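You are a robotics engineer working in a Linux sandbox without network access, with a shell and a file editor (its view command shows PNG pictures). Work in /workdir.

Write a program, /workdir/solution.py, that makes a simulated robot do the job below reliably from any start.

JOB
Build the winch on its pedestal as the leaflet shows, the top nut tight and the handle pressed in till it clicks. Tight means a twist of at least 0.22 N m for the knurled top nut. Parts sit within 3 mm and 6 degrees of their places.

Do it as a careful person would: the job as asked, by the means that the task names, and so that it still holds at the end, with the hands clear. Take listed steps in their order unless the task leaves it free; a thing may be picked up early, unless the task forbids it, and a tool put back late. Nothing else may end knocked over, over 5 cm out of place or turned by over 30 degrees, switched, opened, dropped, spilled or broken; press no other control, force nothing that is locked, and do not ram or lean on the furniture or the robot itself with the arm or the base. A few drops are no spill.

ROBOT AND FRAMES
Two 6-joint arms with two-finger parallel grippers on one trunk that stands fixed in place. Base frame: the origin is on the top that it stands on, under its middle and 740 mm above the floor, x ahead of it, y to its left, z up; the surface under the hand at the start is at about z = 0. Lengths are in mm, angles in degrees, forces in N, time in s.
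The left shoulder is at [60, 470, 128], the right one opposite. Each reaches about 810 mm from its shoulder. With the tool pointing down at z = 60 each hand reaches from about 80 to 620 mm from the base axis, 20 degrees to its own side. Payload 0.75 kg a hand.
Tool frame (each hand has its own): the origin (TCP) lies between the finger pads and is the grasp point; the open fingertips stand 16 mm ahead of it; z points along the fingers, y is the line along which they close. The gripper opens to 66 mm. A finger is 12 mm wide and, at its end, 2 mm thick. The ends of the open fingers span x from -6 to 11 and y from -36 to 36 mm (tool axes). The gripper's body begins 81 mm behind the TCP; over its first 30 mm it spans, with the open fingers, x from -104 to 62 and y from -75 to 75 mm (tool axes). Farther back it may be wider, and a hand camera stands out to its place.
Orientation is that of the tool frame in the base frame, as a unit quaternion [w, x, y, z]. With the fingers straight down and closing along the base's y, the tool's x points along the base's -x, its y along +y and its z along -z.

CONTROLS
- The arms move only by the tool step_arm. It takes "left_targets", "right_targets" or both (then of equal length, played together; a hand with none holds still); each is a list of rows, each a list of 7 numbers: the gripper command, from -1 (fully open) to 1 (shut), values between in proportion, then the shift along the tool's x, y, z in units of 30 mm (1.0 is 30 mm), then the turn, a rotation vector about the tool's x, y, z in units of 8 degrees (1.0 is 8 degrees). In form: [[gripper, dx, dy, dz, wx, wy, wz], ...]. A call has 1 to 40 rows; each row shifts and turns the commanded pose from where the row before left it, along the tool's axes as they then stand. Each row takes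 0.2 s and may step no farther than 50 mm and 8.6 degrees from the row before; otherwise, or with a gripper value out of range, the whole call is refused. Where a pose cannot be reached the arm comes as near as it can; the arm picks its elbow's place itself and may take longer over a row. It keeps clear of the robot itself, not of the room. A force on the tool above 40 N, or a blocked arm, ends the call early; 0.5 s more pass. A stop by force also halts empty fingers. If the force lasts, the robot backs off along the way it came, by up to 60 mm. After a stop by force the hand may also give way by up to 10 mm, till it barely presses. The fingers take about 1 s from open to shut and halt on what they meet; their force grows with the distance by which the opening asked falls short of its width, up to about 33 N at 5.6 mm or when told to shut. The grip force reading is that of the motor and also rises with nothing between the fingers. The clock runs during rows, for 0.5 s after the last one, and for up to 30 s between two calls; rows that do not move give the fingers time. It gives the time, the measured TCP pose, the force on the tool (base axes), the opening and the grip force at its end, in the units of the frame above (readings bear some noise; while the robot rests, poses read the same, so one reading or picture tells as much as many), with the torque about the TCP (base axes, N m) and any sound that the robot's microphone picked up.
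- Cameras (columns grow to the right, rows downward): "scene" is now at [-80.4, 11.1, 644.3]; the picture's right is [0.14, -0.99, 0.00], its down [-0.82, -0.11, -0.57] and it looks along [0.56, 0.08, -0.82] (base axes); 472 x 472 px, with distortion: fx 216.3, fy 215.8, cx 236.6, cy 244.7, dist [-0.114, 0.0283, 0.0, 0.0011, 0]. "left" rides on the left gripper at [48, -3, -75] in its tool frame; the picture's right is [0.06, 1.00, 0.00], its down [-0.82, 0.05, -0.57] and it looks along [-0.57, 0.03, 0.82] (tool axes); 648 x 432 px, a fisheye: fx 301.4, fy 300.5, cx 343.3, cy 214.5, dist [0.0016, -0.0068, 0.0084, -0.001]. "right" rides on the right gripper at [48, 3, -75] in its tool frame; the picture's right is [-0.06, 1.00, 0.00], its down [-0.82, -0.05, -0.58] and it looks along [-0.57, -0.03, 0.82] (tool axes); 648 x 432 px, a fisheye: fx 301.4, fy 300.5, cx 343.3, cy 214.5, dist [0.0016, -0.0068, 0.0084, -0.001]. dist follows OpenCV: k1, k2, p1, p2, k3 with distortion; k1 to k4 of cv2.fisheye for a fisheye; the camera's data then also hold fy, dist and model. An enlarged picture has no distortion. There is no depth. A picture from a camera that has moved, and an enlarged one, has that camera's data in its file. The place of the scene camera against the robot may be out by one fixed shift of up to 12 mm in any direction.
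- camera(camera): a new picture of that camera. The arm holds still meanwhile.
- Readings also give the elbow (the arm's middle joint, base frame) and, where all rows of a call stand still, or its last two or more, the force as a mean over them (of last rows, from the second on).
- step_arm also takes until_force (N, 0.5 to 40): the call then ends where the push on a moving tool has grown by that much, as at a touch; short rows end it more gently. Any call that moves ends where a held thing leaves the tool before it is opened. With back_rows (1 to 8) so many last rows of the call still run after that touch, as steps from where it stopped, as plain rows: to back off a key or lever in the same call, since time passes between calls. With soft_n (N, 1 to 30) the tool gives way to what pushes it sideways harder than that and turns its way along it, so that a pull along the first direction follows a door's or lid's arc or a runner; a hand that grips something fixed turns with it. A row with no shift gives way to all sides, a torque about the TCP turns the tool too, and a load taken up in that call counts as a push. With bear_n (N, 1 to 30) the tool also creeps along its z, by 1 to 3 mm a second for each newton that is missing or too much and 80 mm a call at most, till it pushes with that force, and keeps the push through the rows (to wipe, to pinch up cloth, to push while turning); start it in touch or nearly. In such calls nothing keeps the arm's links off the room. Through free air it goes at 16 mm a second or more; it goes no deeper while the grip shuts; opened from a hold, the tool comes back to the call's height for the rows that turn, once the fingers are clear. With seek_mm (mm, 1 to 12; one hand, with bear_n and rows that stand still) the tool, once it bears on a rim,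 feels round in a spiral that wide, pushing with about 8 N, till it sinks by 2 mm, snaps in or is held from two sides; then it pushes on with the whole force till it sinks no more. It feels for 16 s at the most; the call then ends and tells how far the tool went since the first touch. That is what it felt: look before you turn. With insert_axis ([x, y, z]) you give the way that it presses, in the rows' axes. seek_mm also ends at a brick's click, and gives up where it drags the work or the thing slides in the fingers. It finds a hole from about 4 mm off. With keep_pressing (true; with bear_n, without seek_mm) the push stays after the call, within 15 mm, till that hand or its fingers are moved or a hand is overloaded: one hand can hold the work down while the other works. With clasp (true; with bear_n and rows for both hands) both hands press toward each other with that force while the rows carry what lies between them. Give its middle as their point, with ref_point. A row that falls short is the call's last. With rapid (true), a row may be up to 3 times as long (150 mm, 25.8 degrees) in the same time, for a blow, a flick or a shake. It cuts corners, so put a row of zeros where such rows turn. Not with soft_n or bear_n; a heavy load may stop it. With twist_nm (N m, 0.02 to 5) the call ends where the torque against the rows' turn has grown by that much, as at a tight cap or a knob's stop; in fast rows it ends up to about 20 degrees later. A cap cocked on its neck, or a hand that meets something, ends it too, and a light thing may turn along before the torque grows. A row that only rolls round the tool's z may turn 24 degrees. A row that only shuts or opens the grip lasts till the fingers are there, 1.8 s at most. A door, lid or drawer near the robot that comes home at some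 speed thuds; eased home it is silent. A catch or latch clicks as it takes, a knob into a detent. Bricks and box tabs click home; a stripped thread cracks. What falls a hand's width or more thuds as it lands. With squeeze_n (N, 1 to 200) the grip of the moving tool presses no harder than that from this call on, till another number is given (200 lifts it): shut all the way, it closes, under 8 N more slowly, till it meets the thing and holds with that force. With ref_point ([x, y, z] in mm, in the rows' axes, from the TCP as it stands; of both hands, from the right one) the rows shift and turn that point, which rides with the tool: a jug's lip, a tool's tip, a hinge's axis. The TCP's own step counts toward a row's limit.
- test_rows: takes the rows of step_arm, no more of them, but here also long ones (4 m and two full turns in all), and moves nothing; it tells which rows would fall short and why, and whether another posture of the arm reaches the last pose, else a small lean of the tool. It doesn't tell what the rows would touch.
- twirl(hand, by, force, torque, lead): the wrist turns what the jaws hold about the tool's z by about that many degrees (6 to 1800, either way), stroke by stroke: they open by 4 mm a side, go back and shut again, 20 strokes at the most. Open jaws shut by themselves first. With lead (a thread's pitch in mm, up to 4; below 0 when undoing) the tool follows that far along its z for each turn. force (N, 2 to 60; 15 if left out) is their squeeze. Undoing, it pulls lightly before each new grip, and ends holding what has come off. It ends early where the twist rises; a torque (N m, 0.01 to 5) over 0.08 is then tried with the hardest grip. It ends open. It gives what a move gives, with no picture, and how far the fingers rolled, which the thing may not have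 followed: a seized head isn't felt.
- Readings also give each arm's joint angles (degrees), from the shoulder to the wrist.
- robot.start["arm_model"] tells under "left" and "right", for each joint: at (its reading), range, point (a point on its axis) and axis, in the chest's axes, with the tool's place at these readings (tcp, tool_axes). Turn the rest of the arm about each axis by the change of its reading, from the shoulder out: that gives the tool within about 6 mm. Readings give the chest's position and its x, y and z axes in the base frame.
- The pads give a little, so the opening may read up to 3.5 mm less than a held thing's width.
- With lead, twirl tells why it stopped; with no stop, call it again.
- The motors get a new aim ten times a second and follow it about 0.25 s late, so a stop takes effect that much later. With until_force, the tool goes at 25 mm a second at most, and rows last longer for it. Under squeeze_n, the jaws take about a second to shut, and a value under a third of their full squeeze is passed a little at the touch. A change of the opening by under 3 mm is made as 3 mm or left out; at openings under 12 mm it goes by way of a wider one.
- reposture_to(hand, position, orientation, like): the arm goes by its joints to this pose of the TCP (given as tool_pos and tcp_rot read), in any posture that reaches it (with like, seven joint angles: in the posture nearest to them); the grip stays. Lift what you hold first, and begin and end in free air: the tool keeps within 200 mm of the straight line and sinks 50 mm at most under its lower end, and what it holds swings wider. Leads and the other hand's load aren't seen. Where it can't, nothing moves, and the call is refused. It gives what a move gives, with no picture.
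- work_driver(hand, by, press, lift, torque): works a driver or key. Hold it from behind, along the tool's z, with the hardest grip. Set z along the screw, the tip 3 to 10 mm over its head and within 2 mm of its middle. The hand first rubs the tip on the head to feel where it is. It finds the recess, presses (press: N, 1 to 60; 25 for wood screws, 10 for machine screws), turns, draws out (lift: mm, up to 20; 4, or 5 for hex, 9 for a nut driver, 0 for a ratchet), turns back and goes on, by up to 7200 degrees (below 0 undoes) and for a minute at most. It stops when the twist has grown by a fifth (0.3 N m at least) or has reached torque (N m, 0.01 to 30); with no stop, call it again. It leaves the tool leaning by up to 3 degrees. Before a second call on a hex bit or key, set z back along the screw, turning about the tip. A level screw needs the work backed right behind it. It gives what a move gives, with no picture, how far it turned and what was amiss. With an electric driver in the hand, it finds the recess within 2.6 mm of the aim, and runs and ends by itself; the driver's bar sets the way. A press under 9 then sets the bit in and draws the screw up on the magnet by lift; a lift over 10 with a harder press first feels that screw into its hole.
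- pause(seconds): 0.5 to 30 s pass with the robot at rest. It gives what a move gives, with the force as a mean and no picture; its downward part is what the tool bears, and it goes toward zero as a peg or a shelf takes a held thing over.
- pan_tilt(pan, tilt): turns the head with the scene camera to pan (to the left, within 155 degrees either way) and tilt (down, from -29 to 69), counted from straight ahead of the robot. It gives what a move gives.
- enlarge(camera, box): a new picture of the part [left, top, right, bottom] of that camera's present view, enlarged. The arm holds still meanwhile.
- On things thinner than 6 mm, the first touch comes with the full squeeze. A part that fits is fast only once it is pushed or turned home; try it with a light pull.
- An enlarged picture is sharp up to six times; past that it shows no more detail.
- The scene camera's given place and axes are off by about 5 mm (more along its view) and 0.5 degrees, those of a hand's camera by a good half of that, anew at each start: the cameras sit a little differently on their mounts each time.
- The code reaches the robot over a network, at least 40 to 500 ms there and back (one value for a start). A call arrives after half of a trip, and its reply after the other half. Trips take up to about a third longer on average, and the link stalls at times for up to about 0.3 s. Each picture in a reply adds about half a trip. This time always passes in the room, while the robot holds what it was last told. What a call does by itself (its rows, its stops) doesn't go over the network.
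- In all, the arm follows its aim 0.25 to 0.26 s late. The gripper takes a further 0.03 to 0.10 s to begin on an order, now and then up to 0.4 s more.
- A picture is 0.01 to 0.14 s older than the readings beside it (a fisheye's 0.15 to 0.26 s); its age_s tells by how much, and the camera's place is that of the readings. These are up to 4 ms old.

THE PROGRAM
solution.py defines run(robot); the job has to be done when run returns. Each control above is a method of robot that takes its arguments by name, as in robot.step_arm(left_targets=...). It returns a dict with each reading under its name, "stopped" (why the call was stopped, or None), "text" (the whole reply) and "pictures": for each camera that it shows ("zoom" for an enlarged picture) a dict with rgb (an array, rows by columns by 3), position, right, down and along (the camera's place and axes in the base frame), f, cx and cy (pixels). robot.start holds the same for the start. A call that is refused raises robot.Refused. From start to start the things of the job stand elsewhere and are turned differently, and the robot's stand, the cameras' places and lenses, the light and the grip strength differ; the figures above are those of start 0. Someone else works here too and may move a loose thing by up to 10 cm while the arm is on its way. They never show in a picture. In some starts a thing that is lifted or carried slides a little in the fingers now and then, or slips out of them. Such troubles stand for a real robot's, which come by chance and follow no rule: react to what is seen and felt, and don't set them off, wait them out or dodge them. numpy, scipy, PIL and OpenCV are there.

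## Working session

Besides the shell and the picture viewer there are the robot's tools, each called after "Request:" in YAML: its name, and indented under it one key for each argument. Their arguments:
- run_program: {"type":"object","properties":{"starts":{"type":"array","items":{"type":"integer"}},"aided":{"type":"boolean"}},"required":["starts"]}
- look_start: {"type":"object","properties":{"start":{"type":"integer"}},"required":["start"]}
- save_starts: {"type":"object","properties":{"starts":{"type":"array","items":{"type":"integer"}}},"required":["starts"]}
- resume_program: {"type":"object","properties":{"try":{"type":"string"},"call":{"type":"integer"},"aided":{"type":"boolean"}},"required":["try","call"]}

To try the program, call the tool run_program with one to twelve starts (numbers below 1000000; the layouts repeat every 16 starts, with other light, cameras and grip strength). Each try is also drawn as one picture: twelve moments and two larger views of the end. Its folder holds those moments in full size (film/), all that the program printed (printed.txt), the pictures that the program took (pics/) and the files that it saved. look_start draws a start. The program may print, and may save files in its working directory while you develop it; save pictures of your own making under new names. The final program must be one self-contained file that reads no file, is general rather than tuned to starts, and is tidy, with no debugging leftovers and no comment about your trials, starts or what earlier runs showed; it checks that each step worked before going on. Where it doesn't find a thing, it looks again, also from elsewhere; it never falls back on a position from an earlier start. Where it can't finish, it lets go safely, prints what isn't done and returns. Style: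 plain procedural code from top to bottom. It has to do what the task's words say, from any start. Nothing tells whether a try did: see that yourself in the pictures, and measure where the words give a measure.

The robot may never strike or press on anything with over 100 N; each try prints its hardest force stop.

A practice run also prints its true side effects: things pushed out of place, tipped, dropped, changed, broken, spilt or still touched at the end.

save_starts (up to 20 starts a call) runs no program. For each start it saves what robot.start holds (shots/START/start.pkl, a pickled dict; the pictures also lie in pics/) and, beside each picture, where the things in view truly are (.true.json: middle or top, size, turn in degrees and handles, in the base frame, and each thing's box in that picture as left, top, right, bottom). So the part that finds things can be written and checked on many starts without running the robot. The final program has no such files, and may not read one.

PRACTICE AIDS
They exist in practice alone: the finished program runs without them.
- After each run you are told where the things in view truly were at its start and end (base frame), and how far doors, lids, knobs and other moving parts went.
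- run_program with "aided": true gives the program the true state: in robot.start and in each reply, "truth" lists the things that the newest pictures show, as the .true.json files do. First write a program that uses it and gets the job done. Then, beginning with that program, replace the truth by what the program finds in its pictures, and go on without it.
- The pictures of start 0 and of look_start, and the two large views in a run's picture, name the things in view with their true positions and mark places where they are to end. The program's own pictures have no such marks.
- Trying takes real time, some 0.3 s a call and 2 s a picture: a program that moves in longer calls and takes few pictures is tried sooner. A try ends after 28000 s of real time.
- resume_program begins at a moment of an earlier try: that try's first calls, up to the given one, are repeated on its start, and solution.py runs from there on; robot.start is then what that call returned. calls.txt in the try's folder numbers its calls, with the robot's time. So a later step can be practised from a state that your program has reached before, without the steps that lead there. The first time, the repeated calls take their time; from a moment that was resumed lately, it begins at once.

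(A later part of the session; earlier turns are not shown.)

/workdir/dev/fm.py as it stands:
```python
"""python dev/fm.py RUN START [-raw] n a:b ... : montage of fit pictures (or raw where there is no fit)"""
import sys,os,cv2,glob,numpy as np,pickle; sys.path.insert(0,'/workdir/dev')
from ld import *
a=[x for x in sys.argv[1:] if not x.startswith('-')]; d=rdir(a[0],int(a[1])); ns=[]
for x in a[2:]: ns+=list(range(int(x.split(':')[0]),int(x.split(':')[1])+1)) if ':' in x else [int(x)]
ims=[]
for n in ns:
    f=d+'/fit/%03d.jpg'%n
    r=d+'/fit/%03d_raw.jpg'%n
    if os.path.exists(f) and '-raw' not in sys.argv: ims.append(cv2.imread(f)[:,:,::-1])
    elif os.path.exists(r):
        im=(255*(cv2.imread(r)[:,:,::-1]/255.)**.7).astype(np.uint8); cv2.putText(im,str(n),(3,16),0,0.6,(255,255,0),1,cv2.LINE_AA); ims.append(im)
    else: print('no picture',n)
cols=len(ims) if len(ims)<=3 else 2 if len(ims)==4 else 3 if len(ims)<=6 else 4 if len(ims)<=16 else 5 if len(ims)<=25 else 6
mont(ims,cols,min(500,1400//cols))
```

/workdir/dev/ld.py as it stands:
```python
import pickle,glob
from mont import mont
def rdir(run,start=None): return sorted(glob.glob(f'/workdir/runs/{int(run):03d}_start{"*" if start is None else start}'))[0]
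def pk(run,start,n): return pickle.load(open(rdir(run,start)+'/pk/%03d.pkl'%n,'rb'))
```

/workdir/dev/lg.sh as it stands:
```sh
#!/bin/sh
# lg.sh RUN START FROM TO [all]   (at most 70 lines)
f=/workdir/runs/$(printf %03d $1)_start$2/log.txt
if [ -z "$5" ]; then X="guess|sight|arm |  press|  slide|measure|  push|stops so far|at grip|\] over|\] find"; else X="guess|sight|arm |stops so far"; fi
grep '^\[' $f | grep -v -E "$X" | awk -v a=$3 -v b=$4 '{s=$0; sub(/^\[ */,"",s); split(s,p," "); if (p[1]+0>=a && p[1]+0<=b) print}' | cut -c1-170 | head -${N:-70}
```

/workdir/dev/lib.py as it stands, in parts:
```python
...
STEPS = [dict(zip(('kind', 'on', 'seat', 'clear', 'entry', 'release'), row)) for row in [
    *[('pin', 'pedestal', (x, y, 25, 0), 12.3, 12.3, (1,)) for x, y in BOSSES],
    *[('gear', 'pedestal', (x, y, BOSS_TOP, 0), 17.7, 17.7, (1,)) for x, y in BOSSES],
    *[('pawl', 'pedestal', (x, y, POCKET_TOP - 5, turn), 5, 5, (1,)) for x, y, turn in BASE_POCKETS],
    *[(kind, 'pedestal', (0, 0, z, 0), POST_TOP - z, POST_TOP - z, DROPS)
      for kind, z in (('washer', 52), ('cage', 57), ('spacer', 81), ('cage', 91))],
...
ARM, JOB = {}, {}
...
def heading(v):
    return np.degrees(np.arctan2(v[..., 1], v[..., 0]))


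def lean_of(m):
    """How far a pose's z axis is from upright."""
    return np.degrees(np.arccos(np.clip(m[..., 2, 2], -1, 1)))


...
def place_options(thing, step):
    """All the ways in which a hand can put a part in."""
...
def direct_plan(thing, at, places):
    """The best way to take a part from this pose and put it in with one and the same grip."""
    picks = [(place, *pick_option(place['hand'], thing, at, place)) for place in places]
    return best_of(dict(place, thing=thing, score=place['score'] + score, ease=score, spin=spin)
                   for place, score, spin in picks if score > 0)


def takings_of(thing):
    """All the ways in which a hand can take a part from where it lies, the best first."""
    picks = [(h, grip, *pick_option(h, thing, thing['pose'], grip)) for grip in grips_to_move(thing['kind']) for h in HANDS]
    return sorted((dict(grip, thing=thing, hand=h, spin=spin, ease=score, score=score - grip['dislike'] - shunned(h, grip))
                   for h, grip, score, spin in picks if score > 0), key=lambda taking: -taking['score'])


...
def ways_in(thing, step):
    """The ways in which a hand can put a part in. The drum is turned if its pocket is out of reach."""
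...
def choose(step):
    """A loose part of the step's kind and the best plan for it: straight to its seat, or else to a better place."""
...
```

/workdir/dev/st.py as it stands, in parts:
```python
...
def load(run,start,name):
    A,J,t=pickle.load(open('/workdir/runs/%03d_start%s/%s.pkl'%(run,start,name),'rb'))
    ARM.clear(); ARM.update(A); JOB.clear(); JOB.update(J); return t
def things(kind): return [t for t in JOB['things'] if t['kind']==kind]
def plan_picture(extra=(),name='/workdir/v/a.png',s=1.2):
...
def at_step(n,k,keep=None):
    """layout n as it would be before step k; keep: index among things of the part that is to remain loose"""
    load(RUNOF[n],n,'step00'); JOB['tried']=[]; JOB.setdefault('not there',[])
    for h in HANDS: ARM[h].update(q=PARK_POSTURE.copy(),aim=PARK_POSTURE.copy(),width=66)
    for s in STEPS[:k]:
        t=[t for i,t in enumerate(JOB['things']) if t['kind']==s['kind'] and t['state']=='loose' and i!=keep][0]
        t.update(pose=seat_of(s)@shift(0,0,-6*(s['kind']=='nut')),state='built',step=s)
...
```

```bash
cd /workdir; cat > /tmp/a.py <<'E'
exec(open('/workdir/dev/st.py').read())
at_step(4,6); st=STEPS[6]
th=things('washer')[0]; print(th['pose'][:3,3], lean_of(th['pose']))
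places=ways_in(th,st)
print([(p['hand'],round(np.degrees(np.arctan2(p['grip'][2,0],-p['grip'][2,2]))),round(p['score'],1),p['release']) for p in places])
p=direct_plan(th,th['pose'],places); print(p and (p['hand'],p['score'],p['ease']))
print([(t['hand'],round(t['ease'],1)) for t in takings_of(th)][:10])
p=choose(st); print(p['hand'],p['score'],p['ease'],p.get('relay'))
E
python /tmp/a.py
```

```text
[494.1  -96.37  11.35] 3.078324659199975e-06
[('left', 45, np.float64(10.3), np.float64(2.0)), ('left', 40, np.float64(6.5), np.float64(50.0)), ('left', 25, np.float64(0.0), np.float64(50.0)), ('left', -30, np.float64(6.4), np.float64(10.0)), ('left', -40, np.float64(10.6), np.float64(10.0))]
('left', np.float64(11.813461493680617), np.float64(5.3134614936806175))
[('right', np.float64(13.2)), ('right', np.float64(12.0)), ('right', np.float64(12.2)), ('right', np.float64(12.8)), ('right', np.float64(12.2)), ('right', np.float64(12.4)), ('right', np.float64(13.0)), ('right', np.float64(10.9)), ('right', np.float64(12.3)), ('right', np.float64(12.3))]
right 52.775890415332114 13.209706418277372 [[  0.77   0.64   0.   215.  ]
 [ -0.64   0.77   0.    25.  ]
 [  0.     0.     1.     0.  ]
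 [  0.     0.     0.     1.  ]]
```

Request:
run_program:
  starts: [20,21,23,24,27,28,29,30]
  aided: true

```text
start 20: the program ran to its end; ended at 3203 s after 1391 calls; force stops 0; side effects: none; picture: runs/042_start20/film.png
truly, at the start (base frame, mm): gear pin middle [565.0, 206.0, 15.0], turned -99.0 degrees; gear middle [344.0, -91.0, 6.0], turned 3.0 degrees; gear middle [595.0, -87.0, 6.0], turned 132.0 degrees; pawl middle [386.0, -23.0, 7.0], turned -94.0 degrees; pawl middle [415.0, -28.0, 7.0], turned -38.0 degrees; pawl middle [324.0, 59.0, 7.0], turned -25.0 degrees; pawl middle [262.0, 182.0, 7.0], turned -45.0 degrees; drum washer middle [495.0, -104.0, 15.0], turned -90.0 degrees; roller cage middle [224.0, -116.0, 12.0], turned 78.0 degrees; roller cage middle [210.0, 189.0, 12.0], turned -78.0 degrees; spacer middle [512.0, 123.0, 5.0], turned -87.0 degrees; drum middle [405.0, 370.0, 50.0], turned -177.0 degrees; deep jaw middle [408.0, 603.0, 17.0], turned -154.0 degrees; stripper ring middle [497.0, 239.0, 5.0], turned -128.0 degrees; flat jaw middle [209.0, 532.0, 8.0], turned -7.0 degrees; feeder arm middle [328.0, -170.0, 5.0], turned -34.0 degrees
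truly, at the end (base frame, mm): gear pin middle [380.0, 235.0, 40.0], turned -82.0 degrees; gear middle [379.0, 235.0, 43.0], turned 22.0 degrees; pawl middle [410.0, 222.0, 40.0], turned 141.0 degrees; pawl middle [407.0, 200.0, 128.0], turned 90.0 degrees; pawl middle [350.0, 178.0, 40.0], turned -39.0 degrees; pawl middle [354.0, 200.0, 128.0], turned -90.0 degrees; roller cage middle [380.0, 200.0, 69.0], turned 147.0 degrees; roller cage middle [380.0, 200.0, 103.0], turned -145.0 degrees; spacer middle [380.0, 200.0, 86.0], turned -55.0 degrees; drum middle [381.0, 200.0, 76.0], turned -91.0 degrees; deep jaw middle [380.0, 200.0, 134.0], turned 107.0 degrees; stripper ring middle [380.0, 200.0, 145.0], turned 2.0 degrees; flat jaw middle [380.0, 200.0, 158.0], turned 123.0 degrees; feeder arm middle [363.0, 199.0, 170.0], turned -90.0 degrees; spindle middle [380.0, 200.0, 145.0], turned -58.0 degrees; knurled top nut middle [380.0, 200.0, 181.0], turned 162.0 degrees
done 20 real 1521 s troubles ['1097 the right arm was stopped on its way: stopped in r']

start 21: the program ran to its end; ended at 1423 s after 743 calls; force stops 0; side effects: none; picture: runs/042_start21/film.png
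truly, at the start (base frame, mm): gear pin middle [669.0, -297.0, 15.0], turned 116.0 degrees; gear middle [409.0, -248.0, 6.0], turned -153.0 degrees; gear pin middle [413.0, -167.0, 15.0], turned -117.0 degrees; gear middle [525.0, -53.0, 6.0], turned 93.0 degrees; pawl middle [442.0, -138.0, 7.0], turned -68.0 degrees; pawl middle [479.0, -66.0, 7.0], turned -30.0 degrees; pawl middle [289.0, -141.0, 7.0], turned 142.0 degrees; pawl middle [262.0, -347.0, 7.0], turned -31.0 degrees; drum washer middle [495.0, -304.0, 15.0], turned -90.0 degrees; roller cage middle [154.0, -73.0, 12.0], turned 33.0 degrees; roller cage middle [261.0, -246.0, 12.0], turned -55.0 degrees; spacer middle [574.0, -278.0, 5.0], turned 154.0 degrees; drum middle [363.0, 189.0, 50.0], turned -174.0 degrees; deep jaw middle [129.0, 153.0, 17.0], turned -141.0 degrees; stripper ring middle [333.0, 460.0, 5.0], turned 173.0 degrees; flat jaw middle [182.0, 288.0, 8.0], turned 70.0 degrees
truly, at the end (base frame, mm): gear middle [380.0, -35.0, 43.0], turned 45.0 degrees; gear middle [379.0, 35.0, 43.0], turned 44.0 degrees; pawl middle [350.0, -22.0, 40.0], turned -39.0 degrees; pawl middle [479.0, -66.0, 7.0], turned -30.0 degrees; pawl middle [362.0, -18.0, 128.0], turned -41.0 degrees; drum washer middle [380.0, 0.0, 55.0], turned 62.0 degrees; roller cage middle [380.0, 1.0, 103.0], turned -151.0 degrees; spacer middle [380.0, 0.0, 86.0], turned 149.0 degrees; drum middle [380.0, 1.0, 76.0], turned 138.0 degrees; deep jaw middle [129.0, 153.0, 17.0], turned -141.0 degrees; stripper ring middle [333.0, 460.0, 5.0], turned 173.0 degrees; flat jaw middle [182.0, 288.0, 8.0], turned 70.0 degrees; feeder arm middle [387.0, -381.0, 5.0], turned -85.0 degrees; spindle middle [495.0, -145.0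, 65.0], turned -90.0 degrees; knurled top nut middle [321.0, 329.0, 6.0], turned 79.0 degrees; lock-in handle middle [375.0, 73.0, 61.0], turned -180.0 degrees
Not done: no way to bring the pawl in. Still to fit: pawl, deep jaw, ring, flat jaw, feeder, nut, spindle, handle.
done 12 real 867 s troubles ['1416 no way to bring the pawl in', '1423 no way to bring the pawl in', '1423 no way to bring the pawl in', '1423 no way to bring the pawl in', '1423 no way to bring the pawl in', '1423 no way to bring the pawl in', '1423 no way to bring the pawl in', '1423 no way to bring the pawl in']

start 23: the program ran to its end; ended at 2750 s after 1492 calls; force stops 1, the hardest at 53 N; side effects: none; picture: runs/042_start23/film.png
truly, at the start (base frame, mm): gear pin middle [156.0, 159.0, 15.0], turned 41.0 degrees; gear middle [450.0, 98.0, 6.0], turned -2.0 degrees; gear pin middle [610.0, -107.0, 15.0], turned -145.0 degrees; gear middle [226.0, -90.0, 6.0], turned -11.0 degrees; pawl middle [225.0, 34.0, 7.0], turned 1.0 degrees; pawl middle [403.0, -213.0, 7.0], turned -146.0 degrees; pawl middle [267.0, 26.0, 7.0], turned -22.0 degrees; pawl middle [311.0, 26.0, 7.0], turned -92.0 degrees; drum washer middle [442.0, -153.0, 15.0], turned -93.0 degrees; roller cage middle [365.0, 13.0, 12.0], turned 90.0 degrees; roller cage middle [174.0, 8.0, 12.0], turned 77.0 degrees; spacer middle [180.0, -280.0, 5.0], turned 28.0 degrees; drum middle [291.0, 387.0, 50.0], turned -74.0 degrees; deep jaw middle [616.0, 508.0, 17.0], turned -87.0 degrees; stripper ring middle [214.0, 258.0, 5.0], turned -62.0 degrees; flat jaw middle [296.0, 568.0, 8.0], turned 94.0 degrees
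truly, at the end (base frame, mm): gear pin middle [330.0, 185.0, 40.0], turned -61.0 degrees; gear middle [331.0, 115.0, 43.0], turned -180.0 degrees; gear middle [329.0, 185.0, 43.0], turned -68.0 degrees; pawl middle [304.0, 148.0, 128.0], turned -85.0 degrees; pawl middle [301.0, 128.0, 40.0], turned -40.0 degrees; pawl middle [357.0, 154.0, 128.0], turned 95.0 degrees; pawl middle [359.0, 172.0, 40.0], turned 141.0 degrees; drum washer middle [330.0, 150.0, 54.0], turned -56.0 degrees; roller cage middle [330.0, 150.0, 69.0], turned -19.0 degrees; roller cage middle [330.0, 150.0, 103.0], turned -111.0 degrees; spacer middle [330.0, 150.0, 86.0], turned -164.0 degrees; drum middle [330.0, 151.0, 76.0], turned -85.0 degrees; deep jaw middle [330.0, 150.0, 134.0], turned -34.0 degrees; stripper ring middle [330.0, 151.0, 145.0], turned 46.0 degrees; flat jaw middle [330.0, 150.0, 158.0], turned -18.0 degrees; feeder arm middle [314.0, 151.0, 170.0], turned -92.0 degrees
Not done: no way to bring the handle in. Still to fit: handle.
done 19 real 1542 s troubles ['471 the gear is not where it was', '2188 the right arm cannot reach', '2202 the handle slipped out', '2465 the left arm was stopped on its way: stopped in ro', '2504 the handle is not where it was', '2723 no way to bring the handle in', '2750 no way to bring the handle in', '2750 no way to bring the handle in', '2750 no way to bring the handle in']

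start 24: the program ran to its end; ended at 2689 s after 1219 calls; force stops 0; side effects: none; picture: runs/042_start24/film.png
truly, at the start (base frame, mm): gear pin middle [434.0, -210.0, 15.0], turned 99.0 degrees; gear middle [335.0, -80.0, 6.0], turned -84.0 degrees; gear pin middle [213.0, -59.0, 15.0], turned -95.0 degrees; gear middle [350.0, -320.0, 6.0], turned 149.0 degrees; pawl middle [314.0, -162.0, 7.0], turned -128.0 degrees; pawl middle [391.0, -234.0, 7.0], turned -167.0 degrees; pawl middle [283.0, 116.0, 7.0], turned -44.0 degrees; pawl middle [450.0, -91.0, 7.0], turned -72.0 degrees; drum washer middle [494.0, -186.0, 14.0], turned -91.0 degrees; roller cage middle [221.0, 97.0, 12.0], turned 148.0 degrees; roller cage middle [245.0, -119.0, 12.0], turned 93.0 degrees; spacer middle [147.0, -178.0, 5.0], turned 114.0 degrees; drum middle [386.0, 292.0, 50.0], turned -98.0 degrees; deep jaw middle [294.0, 514.0, 17.0], turned 79.0 degrees; stripper ring middle [253.0, 195.0, 5.0], turned 82.0 degrees; flat jaw middle [94.0, 272.0, 8.0], turned 87.0 degrees
truly, at the end (base frame, mm): gear pin middle [380.0, 65.0, 40.0], turned -176.0 degrees; gear middle [379.0, 135.0, 43.0], turned -135.0 degrees; gear pin middle [380.0, 135.0, 40.0], turned -60.0 degrees; gear middle [380.0, 64.0, 43.0], turned -66.0 degrees; pawl middle [410.0, 121.0, 40.0], turned 141.0 degrees; pawl middle [350.0, 78.0, 40.0], turned -39.0 degrees; pawl middle [406.0, 101.0, 128.0], turned 93.0 degrees; roller cage middle [380.0, 100.0, 103.0], turned -79.0 degrees; roller cage middle [380.0, 100.0, 69.0], turned 134.0 degrees; spacer middle [380.0, 100.0, 86.0], turned -141.0 degrees; drum middle [380.0, 99.0, 76.0], turned 93.0 degrees; deep jaw middle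 [380.0, 100.0, 134.0], turned -102.0 degrees; stripper ring middle [379.0, 100.0, 145.0], turned -14.0 degrees; flat jaw middle [380.0, 100.0, 158.0], turned 28.0 degrees; feeder arm middle [363.0, 101.0, 170.0], turned -91.0 degrees; spindle middle [380.0, 100.0, 145.0], turned -117.0 degrees
Not done: no way to bring the handle in. Still to fit: handle.
done 19 real 1364 s troubles ['1620 the ring slipped out', '2645 the handle is not on its seat', '2670 no way to bring the handle in', '2688 no way to bring the handle in', '2688 no way to bring the handle in', '2688 no way to bring the handle in', '2688 no way to bring the handle in', '2688 no way to bring the handle in', '2688 no way to bring the handle in']

start 27: the program ran to its end; ended at 2196 s after 1170 calls; force stops 0; side effects: none; picture: runs/042_start27/film.png
truly, at the start (base frame, mm): gear pin middle [594.0, -118.0, 15.0], turned -150.0 degrees; gear middle [355.0, -220.0, 6.0], turned 137.0 degrees; gear pin middle [406.0, -64.0, 15.0], turned -59.0 degrees; gear middle [263.0, -294.0, 6.0], turned -3.0 degrees; pawl middle [231.0, 80.0, 7.0], turned -32.0 degrees; pawl middle [182.0, 296.0, 7.0], turned 172.0 degrees; pawl middle [520.0, -24.0, 7.0], turned 174.0 degrees; pawl middle [240.0, 1.0, 7.0], turned 150.0 degrees; drum washer middle [445.0, -154.0, 15.0], turned -90.0 degrees; roller cage middle [211.0, -137.0, 12.0], turned 18.0 degrees; roller cage middle [79.0, 94.0, 12.0], turned 74.0 degrees; spacer middle [224.0, -64.0, 5.0], turned 78.0 degrees; drum middle [351.0, 353.0, 50.0], turned -94.0 degrees; deep jaw middle [340.0, 576.0, 17.0], turned -44.0 degrees; stripper ring middle [190.0, 219.0, 5.0], turned 150.0 degrees; flat jaw middle [45.0, 238.0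, 8.0], turned 116.0 degrees
truly, at the end (base frame, mm): gear pin middle [330.0, 115.0, 40.0], turned -76.0 degrees; gear middle [330.0, 116.0, 43.0], turned -113.0 degrees; gear pin middle [330.0, 185.0, 40.0], turned -146.0 degrees; gear middle [329.0, 186.0, 43.0], turned -111.0 degrees; pawl middle [304.0, 151.0, 128.0], turned -90.0 degrees; pawl middle [300.0, 129.0, 40.0], turned -39.0 degrees; pawl middle [359.0, 172.0, 40.0], turned 140.0 degrees; drum washer middle [330.0, 150.0, 54.0], turned -106.0 degrees; roller cage middle [330.0, 151.0, 69.0], turned 10.0 degrees; roller cage middle [330.0, 150.0, 103.0], turned 177.0 degrees; spacer middle [330.0, 150.0, 86.0], turned 96.0 degrees; drum middle [330.0, 151.0, 76.0], turned -90.0 degrees; deep jaw middle [330.0, 150.0, 134.0], turned 165.0 degrees; stripper ring middle [330.0, 150.0, 145.0], turned 65.0 degrees; flat jaw middle [330.0, 150.0, 158.0], turned 93.0 degrees; feeder arm middle [314.0, 150.0, 170.0], turned -90.0 degrees
done 20 real 1229 s troubles ['1928 the right camera cannot get a look']

start 28: the program ran to its end; ended at 2302 s after 1112 calls; force stops 0; side effects: none; picture: runs/042_start28/film.png
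truly, at the start (base frame, mm): gear pin middle [212.0, -218.0, 15.0], turned 6.0 degrees; gear middle [205.0, -91.0, 6.0], turned -28.0 degrees; gear pin middle [506.0, 216.0, 15.0], turned 131.0 degrees; gear middle [148.0, -322.0, 6.0], turned 106.0 degrees; pawl middle [478.0, 125.0, 7.0], turned 125.0 degrees; pawl middle [386.0, -65.0, 7.0], turned 148.0 degrees; pawl middle [373.0, -150.0, 7.0], turned 149.0 degrees; pawl middle [527.0, -183.0, 7.0], turned -75.0 degrees; drum washer middle [445.0, -204.0, 15.0], turned -90.0 degrees; roller cage middle [273.0, -52.0, 12.0], turned 149.0 degrees; roller cage middle [192.0, 9.0, 12.0], turned -82.0 degrees; spacer middle [333.0, -226.0, 5.0], turned -80.0 degrees; drum middle [350.0, 246.0, 50.0], turned 125.0 degrees; deep jaw middle [258.0, 430.0, 17.0], turned -91.0 degrees; stripper ring middle [145.0, 157.0, 5.0], turned 158.0 degrees; flat jaw middle [189.0, 583.0, 8.0], turned -49.0 degrees
truly, at the end (base frame, mm): gear pin middle [330.0, 65.0, 40.0], turned -97.0 degrees; gear middle [329.0, 135.0, 43.0], turned -45.0 degrees; gear pin middle [330.0, 135.0, 40.0], turned -78.0 degrees; gear middle [330.0, 65.0, 43.0], turned -90.0 degrees; pawl middle [303.0, 100.0, 128.0], turned -89.0 degrees; pawl middle [356.0, 101.0, 128.0], turned 91.0 degrees; pawl middle [359.0, 122.0, 40.0], turned 141.0 degrees; drum washer middle [330.0, 100.0, 54.0], turned -89.0 degrees; roller cage middle [330.0, 100.0, 69.0], turned 48.0 degrees; roller cage middle [330.0, 100.0, 103.0], turned -24.0 degrees; spacer middle [330.0, 100.0, 86.0], turned 34.0 degrees; drum middle [330.0, 101.0, 76.0], turned -89.0 degrees; deep jaw middle [330.0, 101.0, 134.0], turned 45.0 degrees; stripper ring middle [329.0, 100.0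, 145.0], turned 46.0 degrees; flat jaw middle [330.0, 100.0, 158.0], turned 156.0 degrees; feeder arm middle [313.0, 100.0, 170.0], turned -90.0 degrees
done 20 real 1208 s troubles []

start 29: the program ran to its end; ended at 1427 s after 771 calls; force stops 0; side effects: none; picture: runs/042_start29/film.png
truly, at the start (base frame, mm): gear pin middle [508.0, -152.0, 15.0], turned -169.0 degrees; gear middle [317.0, -79.0, 6.0], turned 126.0 degrees; gear pin middle [440.0, -31.0, 15.0], turned 2.0 degrees; gear middle [216.0, -280.0, 6.0], turned -65.0 degrees; pawl middle [224.0, -232.0, 7.0], turned -37.0 degrees; pawl middle [216.0, -4.0, 7.0], turned -52.0 degrees; pawl middle [145.0, -237.0, 7.0], turned -59.0 degrees; pawl middle [170.0, -333.0, 7.0], turned 167.0 degrees; drum washer middle [442.0, -257.0, 15.0], turned -90.0 degrees; roller cage middle [133.0, -8.0, 12.0], turned -158.0 degrees; roller cage middle [360.0, -306.0, 12.0], turned 170.0 degrees; spacer middle [541.0, -321.0, 5.0], turned 173.0 degrees; drum middle [309.0, 367.0, 50.0], turned 7.0 degrees; deep jaw middle [543.0, 384.0, 17.0], turned -179.0 degrees; stripper ring middle [331.0, 238.0, 5.0], turned 159.0 degrees; flat jaw middle [34.0, 268.0, 8.0], turned 54.0 degrees
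truly, at the end (base frame, mm): gear pin middle [331.0, 15.0, 40.0], turned -146.0 degrees; gear pin middle [330.0, 85.0, 40.0], turned -27.0 degrees; pawl middle [305.0, 43.0, 128.0], turned -75.0 degrees; pawl middle [293.0, -53.0, 3.0], turned -135.0 degrees; roller cage middle [330.0, 50.0, 103.0], turned 113.0 degrees; drum middle [330.0, 51.0, 76.0], turned 107.0 degrees; deep jaw middle [543.0, 384.0, 17.0], turned -179.0 degrees; stripper ring middle [331.0, 238.0, 5.0], turned 159.0 degrees; flat jaw middle [34.0, 268.0, 8.0], turned 54.0 degrees; feeder arm middle [238.0, -149.0, 5.0], turned -4.0 degrees; spindle middle [445.0, -95.0, 65.0], turned -90.0 degrees; knurled top nut middle [276.0, 571.0, 6.0], turned 116.0 degrees; lock-in handle middle [352.0, 194.0, 16.0], turned -173.0 degrees
Not done: no way to bring the pawl in. Still to fit: pawl, deep jaw, ring, flat jaw, feeder, nut, spindle, handle.
done 12 real 878 s troubles ['376 the gear is not where it was', '1124 the pawl slipped out', '1369 the pawl is not under the hand', '1395 the pawl is not under the hand', '1420 the pawl is not under the hand', '1426 no way to bring the pawl in', '1426 no way to bring the pawl in', '1426 no way to bring the pawl in', '1426 no way to bring the pawl in', '1426 no way to bring the pawl in']

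start 30: the program ran to its end; ended at 1237 s after 689 calls; force stops 0; side effects: none; picture: runs/042_start30/film.png
truly, at the start (base frame, mm): gear pin middle [501.0, 93.0, 4.0], turned 170.0 degrees; gear middle [527.0, -77.0, 6.0], turned -149.0 degrees; gear pin middle [273.0, -8.0, 15.0], turned -23.0 degrees; gear middle [274.0, -267.0, 6.0], turned 58.0 degrees; pawl middle [284.0, -454.0, 7.0], turned 63.0 degrees; pawl middle [346.0, -167.0, 7.0], turned -90.0 degrees; pawl middle [405.0, -245.0, 7.0], turned 23.0 degrees; pawl middle [115.0, -70.0, 7.0], turned -101.0 degrees; drum washer middle [495.0, -304.0, 15.0], turned -90.0 degrees; roller cage middle [218.0, -39.0, 12.0], turned 169.0 degrees; roller cage middle [363.0, -455.0, 12.0], turned -42.0 degrees; spacer middle [275.0, -135.0, 5.0], turned 104.0 degrees; drum middle [364.0, 193.0, 50.0], turned -80.0 degrees; deep jaw middle [326.0, 346.0, 17.0], turned -84.0 degrees; stripper ring middle [85.0, 175.0, 5.0], turned 173.0 degrees; flat jaw middle [184.0, 338.0, 8.0], turned -104.0 degrees
truly, at the end (base frame, mm): gear pin middle [380.0, -34.0, 40.0], turned -169.0 degrees; gear middle [380.0, 35.0, 43.0], turned -180.0 degrees; pawl middle [362.0, -20.0, 128.0], turned -46.0 degrees; pawl middle [77.0, 13.0, 7.0], turned -102.0 degrees; roller cage middle [380.0, 0.0, 103.0], turned -159.0 degrees; drum middle [381.0, -1.0, 76.0], turned -43.0 degrees; deep jaw middle [326.0, 346.0, 17.0], turned -84.0 degrees; stripper ring middle [85.0, 175.0, 5.0], turned 173.0 degrees; flat jaw middle [184.0, 338.0, 8.0], turned -104.0 degrees; feeder arm middle [171.0, -275.0, 5.0], turned 159.0 degrees; spindle middle [495.0, -145.0, 65.0], turned -90.0 degrees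; knurled top nut middle [286.0, 449.0, 6.0], turned 44.0 degrees; lock-in handle middle [546.0, 158.0, 16.0], turned -88.0 degrees
Not done: no way to bring the pawl in. Still to fit: pawl, deep jaw, ring, flat jaw, feeder, nut, spindle, handle.
done 12 real 790 s troubles ['1202 the fingers did not shut well on the pawl', '1215 the pawl is not where it was', '1231 no way to bring the pawl in', '1237 no way to bring the pawl in', '1237 no way to bring the pawl in', '1237 no way to bring the pawl in', '1237 no way to bring the pawl in', '1237 no way to bring the pawl in']
```

```bash
cd /workdir; N=22 dev/lg.sh 42 21 1230 1430; echo; N=50 dev/lg.sh 42 29 1090 1430; echo; N=30 dev/lg.sh 42 30 1150 1240
```

```text
[1311  802 p157] in at attempt 4
[1314  804 p158] inspect pawl True [-2.62  0.41  0.97  0.   -0.   -0.28]
[1314  804 p158] STATE step12 t=1314.50
[1314  804 p158] PLAN drum [373.22  -2.52  27.  ] right lean -80 score 19.9 {'angle': 10.0} 
[1341  814 p159] gripped drum 56.8 33.5 [ 0.64  0.34  0.7  -0.1   0.61 -0.34]
[1343  816 p159] stroke drum 10.0 9.6 None [-2.1 -2.1  0.5] [-0.1, 0.07, -0.09]
[1353  821 p160] inspect drum True [ 0.46 -0.05  0.65  0.   -0.   -0.24]
[1353  821 p160] PLAN drum [373.22  -2.52  27.  ] right lean -80 score 18.2 {'angle': 20.0} 
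[1371  827 p161] gripped drum 56.0 32.9 [ 0.46  0.06  0.19 -0.31  0.72  0.54]
[1374  831 p161] stroke drum 20.0 19.49 None [-2.6 -4.3  2.9] [0.13, -0.12, -0.04]
[1384  835 p162] inspect drum True [ 0.26  0.94  0.44  0.    0.   -2.34]
[1384  835 p162] PLAN drum [373.22  -2.52  27.  ] right lean -80 score 20.8 {'angle': 20.0} 
[1403  842 p163] gripped drum 56.3 32.7 [-0.36 -0.3   0.63  0.08  0.48  0.48]
[1406  845 p163] stroke drum 20.0 19.72 None [-4.9 -6.7  3. ] [-0.06, -0.05, -0.03]
[1416  849 p164] inspect drum True [-0.33 -0.39  1.27  0.    0.    1.57]
[1416  851 p164] TROUBLE no way to bring the pawl in
[1416  851 p164] STATE trouble1416 t=1416.40
[1423  853 p164] TROUBLE no way to bring the pawl in
[1423  853 p164] STATE trouble1423 t=1423.00
[1423  855 p164] TROUBLE no way to bring the pawl in
[1423  855 p164] STATE trouble1423 t=1423.00
[1423  856 p164] TROUBLE no way to bring the pawl in

[1093  711 p157] inspect drum True [-0.91  1.67 -0.41 -0.    0.   -3.07]
[1093  711 p157] STATE step11 t=1093.20
[1093  711 p157] PLAN pawl [ 176.29 -332.54   -0.01] right lean 35 score 24.9 {'seat_spin': 0.0, 'release': 1.0} 
[1103  715 p158] closely pawl 0.91 [ 1.35 -0.68  0.66  0.    0.   -2.14]
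[1118  719 p159] gripped pawl 15.8 33.3 [ 0.45 -0.16  0.3  -0.17  0.04 -0.16]
[1124  721 p159] TEXT heard: thud
[1124  721 p159] TROUBLE the pawl slipped out
[1124  721 p159] STATE trouble1124 t=1124.00
[1140  743 p171] PLAN pawl [ 231.46 -232.51    0.05] right lean 0 score 76.1 {} [140.   0.]
[1151  747 p172] closely pawl 0.87 [ 0.86 -1.08  0.44  0.   -0.   -0.54]
[1167  752 p173] gripped pawl 15.8 32.8 [ 0.28  0.21 -0.52 -0.1   0.04  0.08]
[1193  762 p174] PLAN pawl [139.87   0.37   0.  ] left lean 35 score 26.5 {'seat_spin': 0.0, 'release': 1.0} 
[1205  766 p175] closely pawl 0.77 [ 2.5   3.4   0.31  0.   -0.   -0.04]
[1217  771 p176] gripped pawl 15.8 33.6 [-0.08  0.3  -0.44 -0.27  0.56 -0.02]
[1241  784 p178] in at attempt 0
[1244  786 p179] inspect pawl True [-2.04 -1.73 -0.25  0.    0.    0.19]
[1244  786 p179] STATE step12 t=1244.90
[1244  786 p179] PLAN drum [339.07  49.07  27.  ] left lean -80 score 23.0 {'angle': 20.0} 
[1266  794 p180] gripped drum 57.2 32.7 [ 0.6  -0.16 -0.09 -0.3   0.3  -0.74]
[1268  797 p180] stroke drum 20.0 19.71 None [ 0.3 -0.9  0.7] [-0.07, -0.01, -0.04]
[1278  802 p181] inspect drum True [ 0.31  0.14  0.57 -0.   -0.    5.1 ]
[1278  802 p181] PLAN drum [339.07  49.07  27.  ] left lean -80 score 20.0 {'angle': -4.803472276535814} 
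[1305  811 p182] gripped drum 56.8 32.7 [ 0.06 -0.06  0.42  0.52 -0.47 -0.09]
[1307  813 p182] stroke drum -4.8 -4.9 None [-1.1 -1.1  1.3] [-0.06, -0.01, 0.04]
[1316  817 p183] inspect drum True [-0.93 -0.07  0.02 -0.   -0.   -2.61]
[1316  817 p183] PLAN drum [339.07  49.07  27.  ] left lean -80 score 20.0 {'angle': 2.700607414532172} 
[1334  824 p184] gripped drum 56.4 32.8 [-0.57  0.11  0.39 -0.12  0.22  0.39]
[1336  826 p184] stroke drum 2.7 2.8 None [-0.3  0.5  0.2] [0.05, 0.06, -0.04]
[1345  830 p185] inspect drum True [-0.21  1.67 -0.51 -0.   -0.    1.51]
[1345  833 p185] PLAN pawl [296.51 -50.01   8.06] right lean 40 score 54.7 {} [140.   0.]
[1362  837 p186] closely pawl 0.72 [-0.53  1.37 -2.12  0.22 -0.37 -0.98]
[1369  840 p187] TROUBLE the pawl is not under the hand
[1369  840 p187] STATE trouble1369 t=1369.70
[1375  845 p187] PLAN pawl [296.14 -48.47   5.91] right lean 45 score 53.6 {} [140.   0.]
[1388  849 p188] closely pawl 0.77 [ 0.31 -0.34 -0.75  0.1  -0.34 -0.22]
[1395  851 p189] TROUBLE the pawl is not under the hand
[1395  851 p189] STATE trouble1395 t=1395.30
[1401  856 p189] PLAN pawl [296.49 -48.77   5.12] right lean 50 score 48.9 {} [140. -50.]
[1413  860 p190] closely pawl 0.73 [-0.26  0.21 -2.48  0.08 -0.39  0.11]
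[1420  862 p191] TROUBLE the pawl is not under the hand
[1420  862 p191] STATE trouble1420 t=1420.70
[1426  865 p191] TROUBLE no way to bring the pawl in
[1426  865 p191] STATE trouble1426 t=1426.50
[1426  867 p191] TROUBLE no way to bring the pawl in
[1426  867 p191] STATE trouble1426 t=1426.50
[1426  870 p191] TROUBLE no way to bring the pawl in
[1426  870 p191] STATE trouble1426 t=1426.50
[1426  874 p191] TROUBLE no way to bring the pawl in
[1426  874 p191] STATE trouble1426 t=1426.50
[1426  878 p191] TROUBLE no way to bring the pawl in

[1161  743 p153] gripped drum 57.0 32.2 [-0.31 -0.89  0.81  1.16 -0.15  1.1 ]
[1162  744 p153] stroke drum -2.6 -2.7 None [-0.6  1.   1.4] [0.05, 0.09, 0.02]
[1172  749 p154] inspect drum True [ 0.1   0.17 -0.79 -0.   -0.   -1.57]
[1172  751 p154] PLAN pawl [100.03 -73.14   0.08] right lean 0 score 72.1 {} [140.   0.]
[1186  755 p155] closely pawl 0.83 [ 2.76 -2.54  0.44  0.   -0.    2.88]
[1199  759 p156] gripped pawl 0.0 25.5 [-0.21  0.34 -0.62 -0.47  0.36  0.11]
[1202  760 p156] TROUBLE the fingers did not shut well on the pawl
[1202  760 p156] STATE trouble1202 t=1202.30
[1206  763 p156] PLAN pawl [105.51 -77.29   0.57] left lean 0 score 72.0 {} [140.   0.]
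[1213  765 p157] closely pawl 0.01 [ 7.56  7.87  0.03 -0.   -0.   59.89]
[1215  767 p158] closely pawl 0.0 [ -3.85  -1.67   0.14  -0.    -0.   123.  ]
[1215  767 p158] TROUBLE the pawl is not where it was
[1215  767 p158] STATE trouble1215 t=1215.70
[1231  782 p170] TROUBLE no way to bring the pawl in
[1231  782 p170] STATE trouble1231 t=1231.00
[1237  784 p170] TROUBLE no way to bring the pawl in
[1237  784 p170] STATE trouble1237 t=1237.20
[1237  786 p170] TROUBLE no way to bring the pawl in
[1237  786 p170] STATE trouble1237 t=1237.20
[1237  787 p170] TROUBLE no way to bring the pawl in
[1237  787 p170] STATE trouble1237 t=1237.20
[1237  788 p170] TROUBLE no way to bring the pawl in
[1237  788 p170] STATE trouble1237 t=1237.20
[1237  790 p170] TROUBLE no way to bring the pawl in
[1237  790 p170] STATE trouble1237 t=1237.20
[1237  790 p170] END 12
```

```bash
cd /workdir; N=12 dev/lg.sh 42 30 1172 1231 all; cat > /tmp/a.py <<'E'
exec(open('/workdir/dev/st.py').read())
for n,name in ((21,'trouble1416'),(30,'trouble1231')):
    load(42,n,name); st=STEPS[12]; JOB['tried']=[]
    loose=[t for t in things('pawl') if t['state']=='loose']
    print(n,[(t['state'],t['pose'][:3,3].round(),round(heading(t['pose'][:,0])),round(lean_of(t['pose']))) for t in things('pawl')])
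    for th in loose:
        places=place_options(th,st)
        print([(p['hand'],round(np.degrees(np.arctan2(p['grip'][2,0],-p['grip'][2,2]))),round(p['score'],1),p['release']) for p in places])
        print([(t['hand'],round(t['ease'],1)) for t in takings_of(th)][:10])
    plan_picture(name='/workdir/v/p%d.png'%n,s=0.7)
E
python /tmp/a.py; python dev/fm.py 42 30 3 155:158
```

```text
[1172  749 p154] measure drum [ 0.1   0.17 -0.79 -0.   -0.   -1.57] 0.72 361
[1172  749 p154] inspect drum True [ 0.1   0.17 -0.79 -0.   -0.   -1.57]
[1172  751 p154] PLAN pawl [100.03 -73.14   0.08] right lean 0 score 72.1 {} [140.   0.]
[1186  755 p155] measure pawl [ 2.76 -2.54  0.44  0.   -0.    2.88] 0.83 82
[1186  755 p155] closely pawl 0.83 [ 2.76 -2.54  0.44  0.   -0.    2.88]
[1190  757 p156] measure pawl [ 2.73 -1.6   0.06  0.   -0.   -1.21] 0.55 82
[1198  759 p156] at grip 1 [ 0.22 -0.34 -0.56 -0.62  0.15  0.23]
[1199  759 p156] gripped pawl 0.0 25.5 [-0.21  0.34 -0.62 -0.47  0.36  0.11]
[1202  760 p156] TROUBLE the fingers did not shut well on the pawl
[1202  760 p156] STATE trouble1202 t=1202.30
[1206  763 p156] PLAN pawl [105.51 -77.29   0.57] left lean 0 score 72.0 {} [140.   0.]
[1213  765 p157] measure pawl [ 7.56  7.87  0.03 -0.   -0.   59.89] 0.01 82
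21 [('loose', array([470., -69.,   0.]), -30, 0), ('built', array([343., -25.,  33.]), -39, 0), ('built', array([403.,  19.,  33.]), 141, 0), ('built', array([356., -22., 121.]), -42, 0)]
[('left', 35, np.float64(9.2), np.float64(1.0)), ('left', 40, np.float64(8.7), np.float64(1.0)), ('left', 30, np.float64(8.2), np.float64(1.0)), ('left', -30, np.float64(8.1), np.float64(1.0)), ('left', -40, np.float64(7.9), np.float64(1.0))]
[]
30 [('loose', array([66.,  8.,  0.]), -101, 0), ('built', array([339., -25.,  33.]), -39, 0), ('built', array([350., -22., 121.]), -45, 0), ('built', array([399.,  19.,  33.]), 141, 0)]
[('left', 35, np.float64(7.1), np.float64(1.0)), ('left', 40, np.float64(7.3), np.float64(1.0)), ('left', -40, np.float64(6.1), np.float64(1.0))]
[]
```

View /workdir/v/a.png

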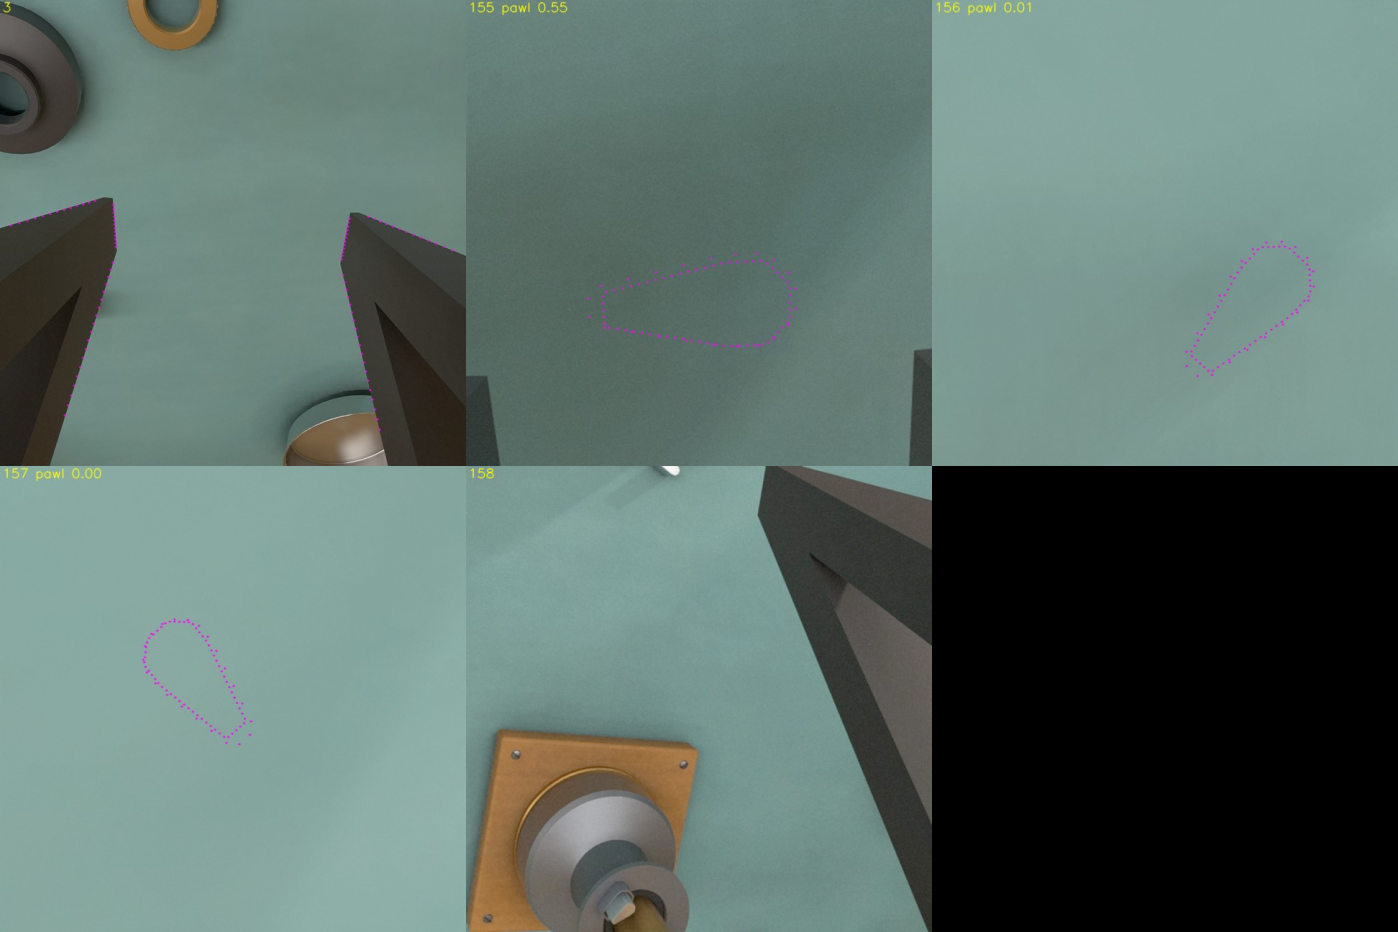

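```bash
cd /workdir; N=34 dev/lg.sh 42 23 2150 2730; echo; N=40 dev/lg.sh 42 24 2400 2680; echo; dev/lg.sh 42 20 1060 1110;  dev/lg.sh 42 27 1900 1935
```

```text
[2186 1127 p218] TEXT heard: snap
[2188 1128 p218] STATE trouble2188 t=2188.80
[2202 1133 p218] TROUBLE the handle slipped out
[2202 1133 p218] STATE trouble2202 t=2202.80
[2421 1308 p374] PLAN handle [572.72 225.98  28.51] left lean 75 score 88.2 {} [  74.49 -165.51]
[2463 1316 p375] closely handle 0 [ 0.  0.  0.  0.  0. -0.]
[2465 1317 p375] STATE trouble2465 t=2465.30
[2472 1334 p375] PLAN handle [572.72 225.98  28.51] left lean 75 score 88.2 {} [  74.49 -165.51]
[2494 1339 p376] closely handle 0 [ 0.  0.  0.  0.  0. -0.]
[2497 1343 p377] closely handle 0.28 [ 13.17  -8.22 -18.19  -3.45 -29.46  -9.29]
[2504 1348 p378] closely handle 0.3 [ 14.92   0.73   6.69  -2.07   6.11 -11.04]
[2504 1348 p378] TROUBLE the handle is not where it was
[2504 1348 p378] STATE trouble2504 t=2504.10
[2723 1514 p534] TROUBLE no way to bring the handle in
[2723 1514 p534] STATE trouble2723 t=2723.70

[2412 1173 p220] gripped handle 29.8 27.8 [ 0.57 -0.51 -0.51  0.03  0.37 -0.12]
[2484 1209 p221] PLAN handle [ 255.78 -141.54   16.  ] right lean 90 score 46.7 {'seat_spin': -45.0, 'release': 2.0} 
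[2501 1213 p222] closely handle 0 [0. 0. 0. 0. 0. 0.]
[2505 1217 p223] closely handle 0.66 [ 0.01 -1.69 -0.81  0.94 -1.09  2.08]
[2528 1223 p224] gripped handle 12.6 28.0 [ 0.02 -0.01 -0.2  -0.18 -0.5  -0.21]
[2616 1260 p227] TEXT heard: snap
[2620 1261 p227] in at attempt 0
[2629 1264 p227] TEXT heard: pop, thud
[2631 1266 p228] inspect handle False [0. 0. 0. 0. 0. 0.]
[2637 1268 p229] inspect handle False [0. 0. 0. 0. 0. 0.]
[2641 1270 p230] inspect handle False [0. 0. 0. 0. 0. 0.]
[2645 1272 p231] inspect handle False [0. 0. 0. 0. 0. 0.]
[2645 1272 p231] TROUBLE the handle is not on its seat
[2645 1272 p231] STATE trouble2645 t=2645.40
[2670 1296 p243] TROUBLE no way to bring the handle in
[2670 1296 p243] STATE trouble2670 t=2670.60

[1066  649 p134] gripped drum 57.0 31.8 [ 0.27 -0.23 -0.05  0.37  0.11 -0.52]
[1097  667 p136] STATE trouble1097 t=1097.70
[1907 1073 p208] inspect spindle True [ 0.33  1.01  1.26  0.   -0.   -0.  ]
[1907 1073 p208] STATE step19 t=1907.30
[1907 1084 p208] PLAN handle [462.08 226.89  15.01] right lean 75 score 68.5 {} [137.   0.]
[1925 1088 p209] closely handle 0 [ 0.  0.  0.  0. -0.  0.]
[1928 1100 p210] closely handle 0.38 [-13.42  13.61  -3.13  -5.26   1.21  -9.07]
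[1928 1100 p210] TROUBLE the right camera cannot get a look
[1928 1100 p210] STATE trouble1928 t=1928.80
```

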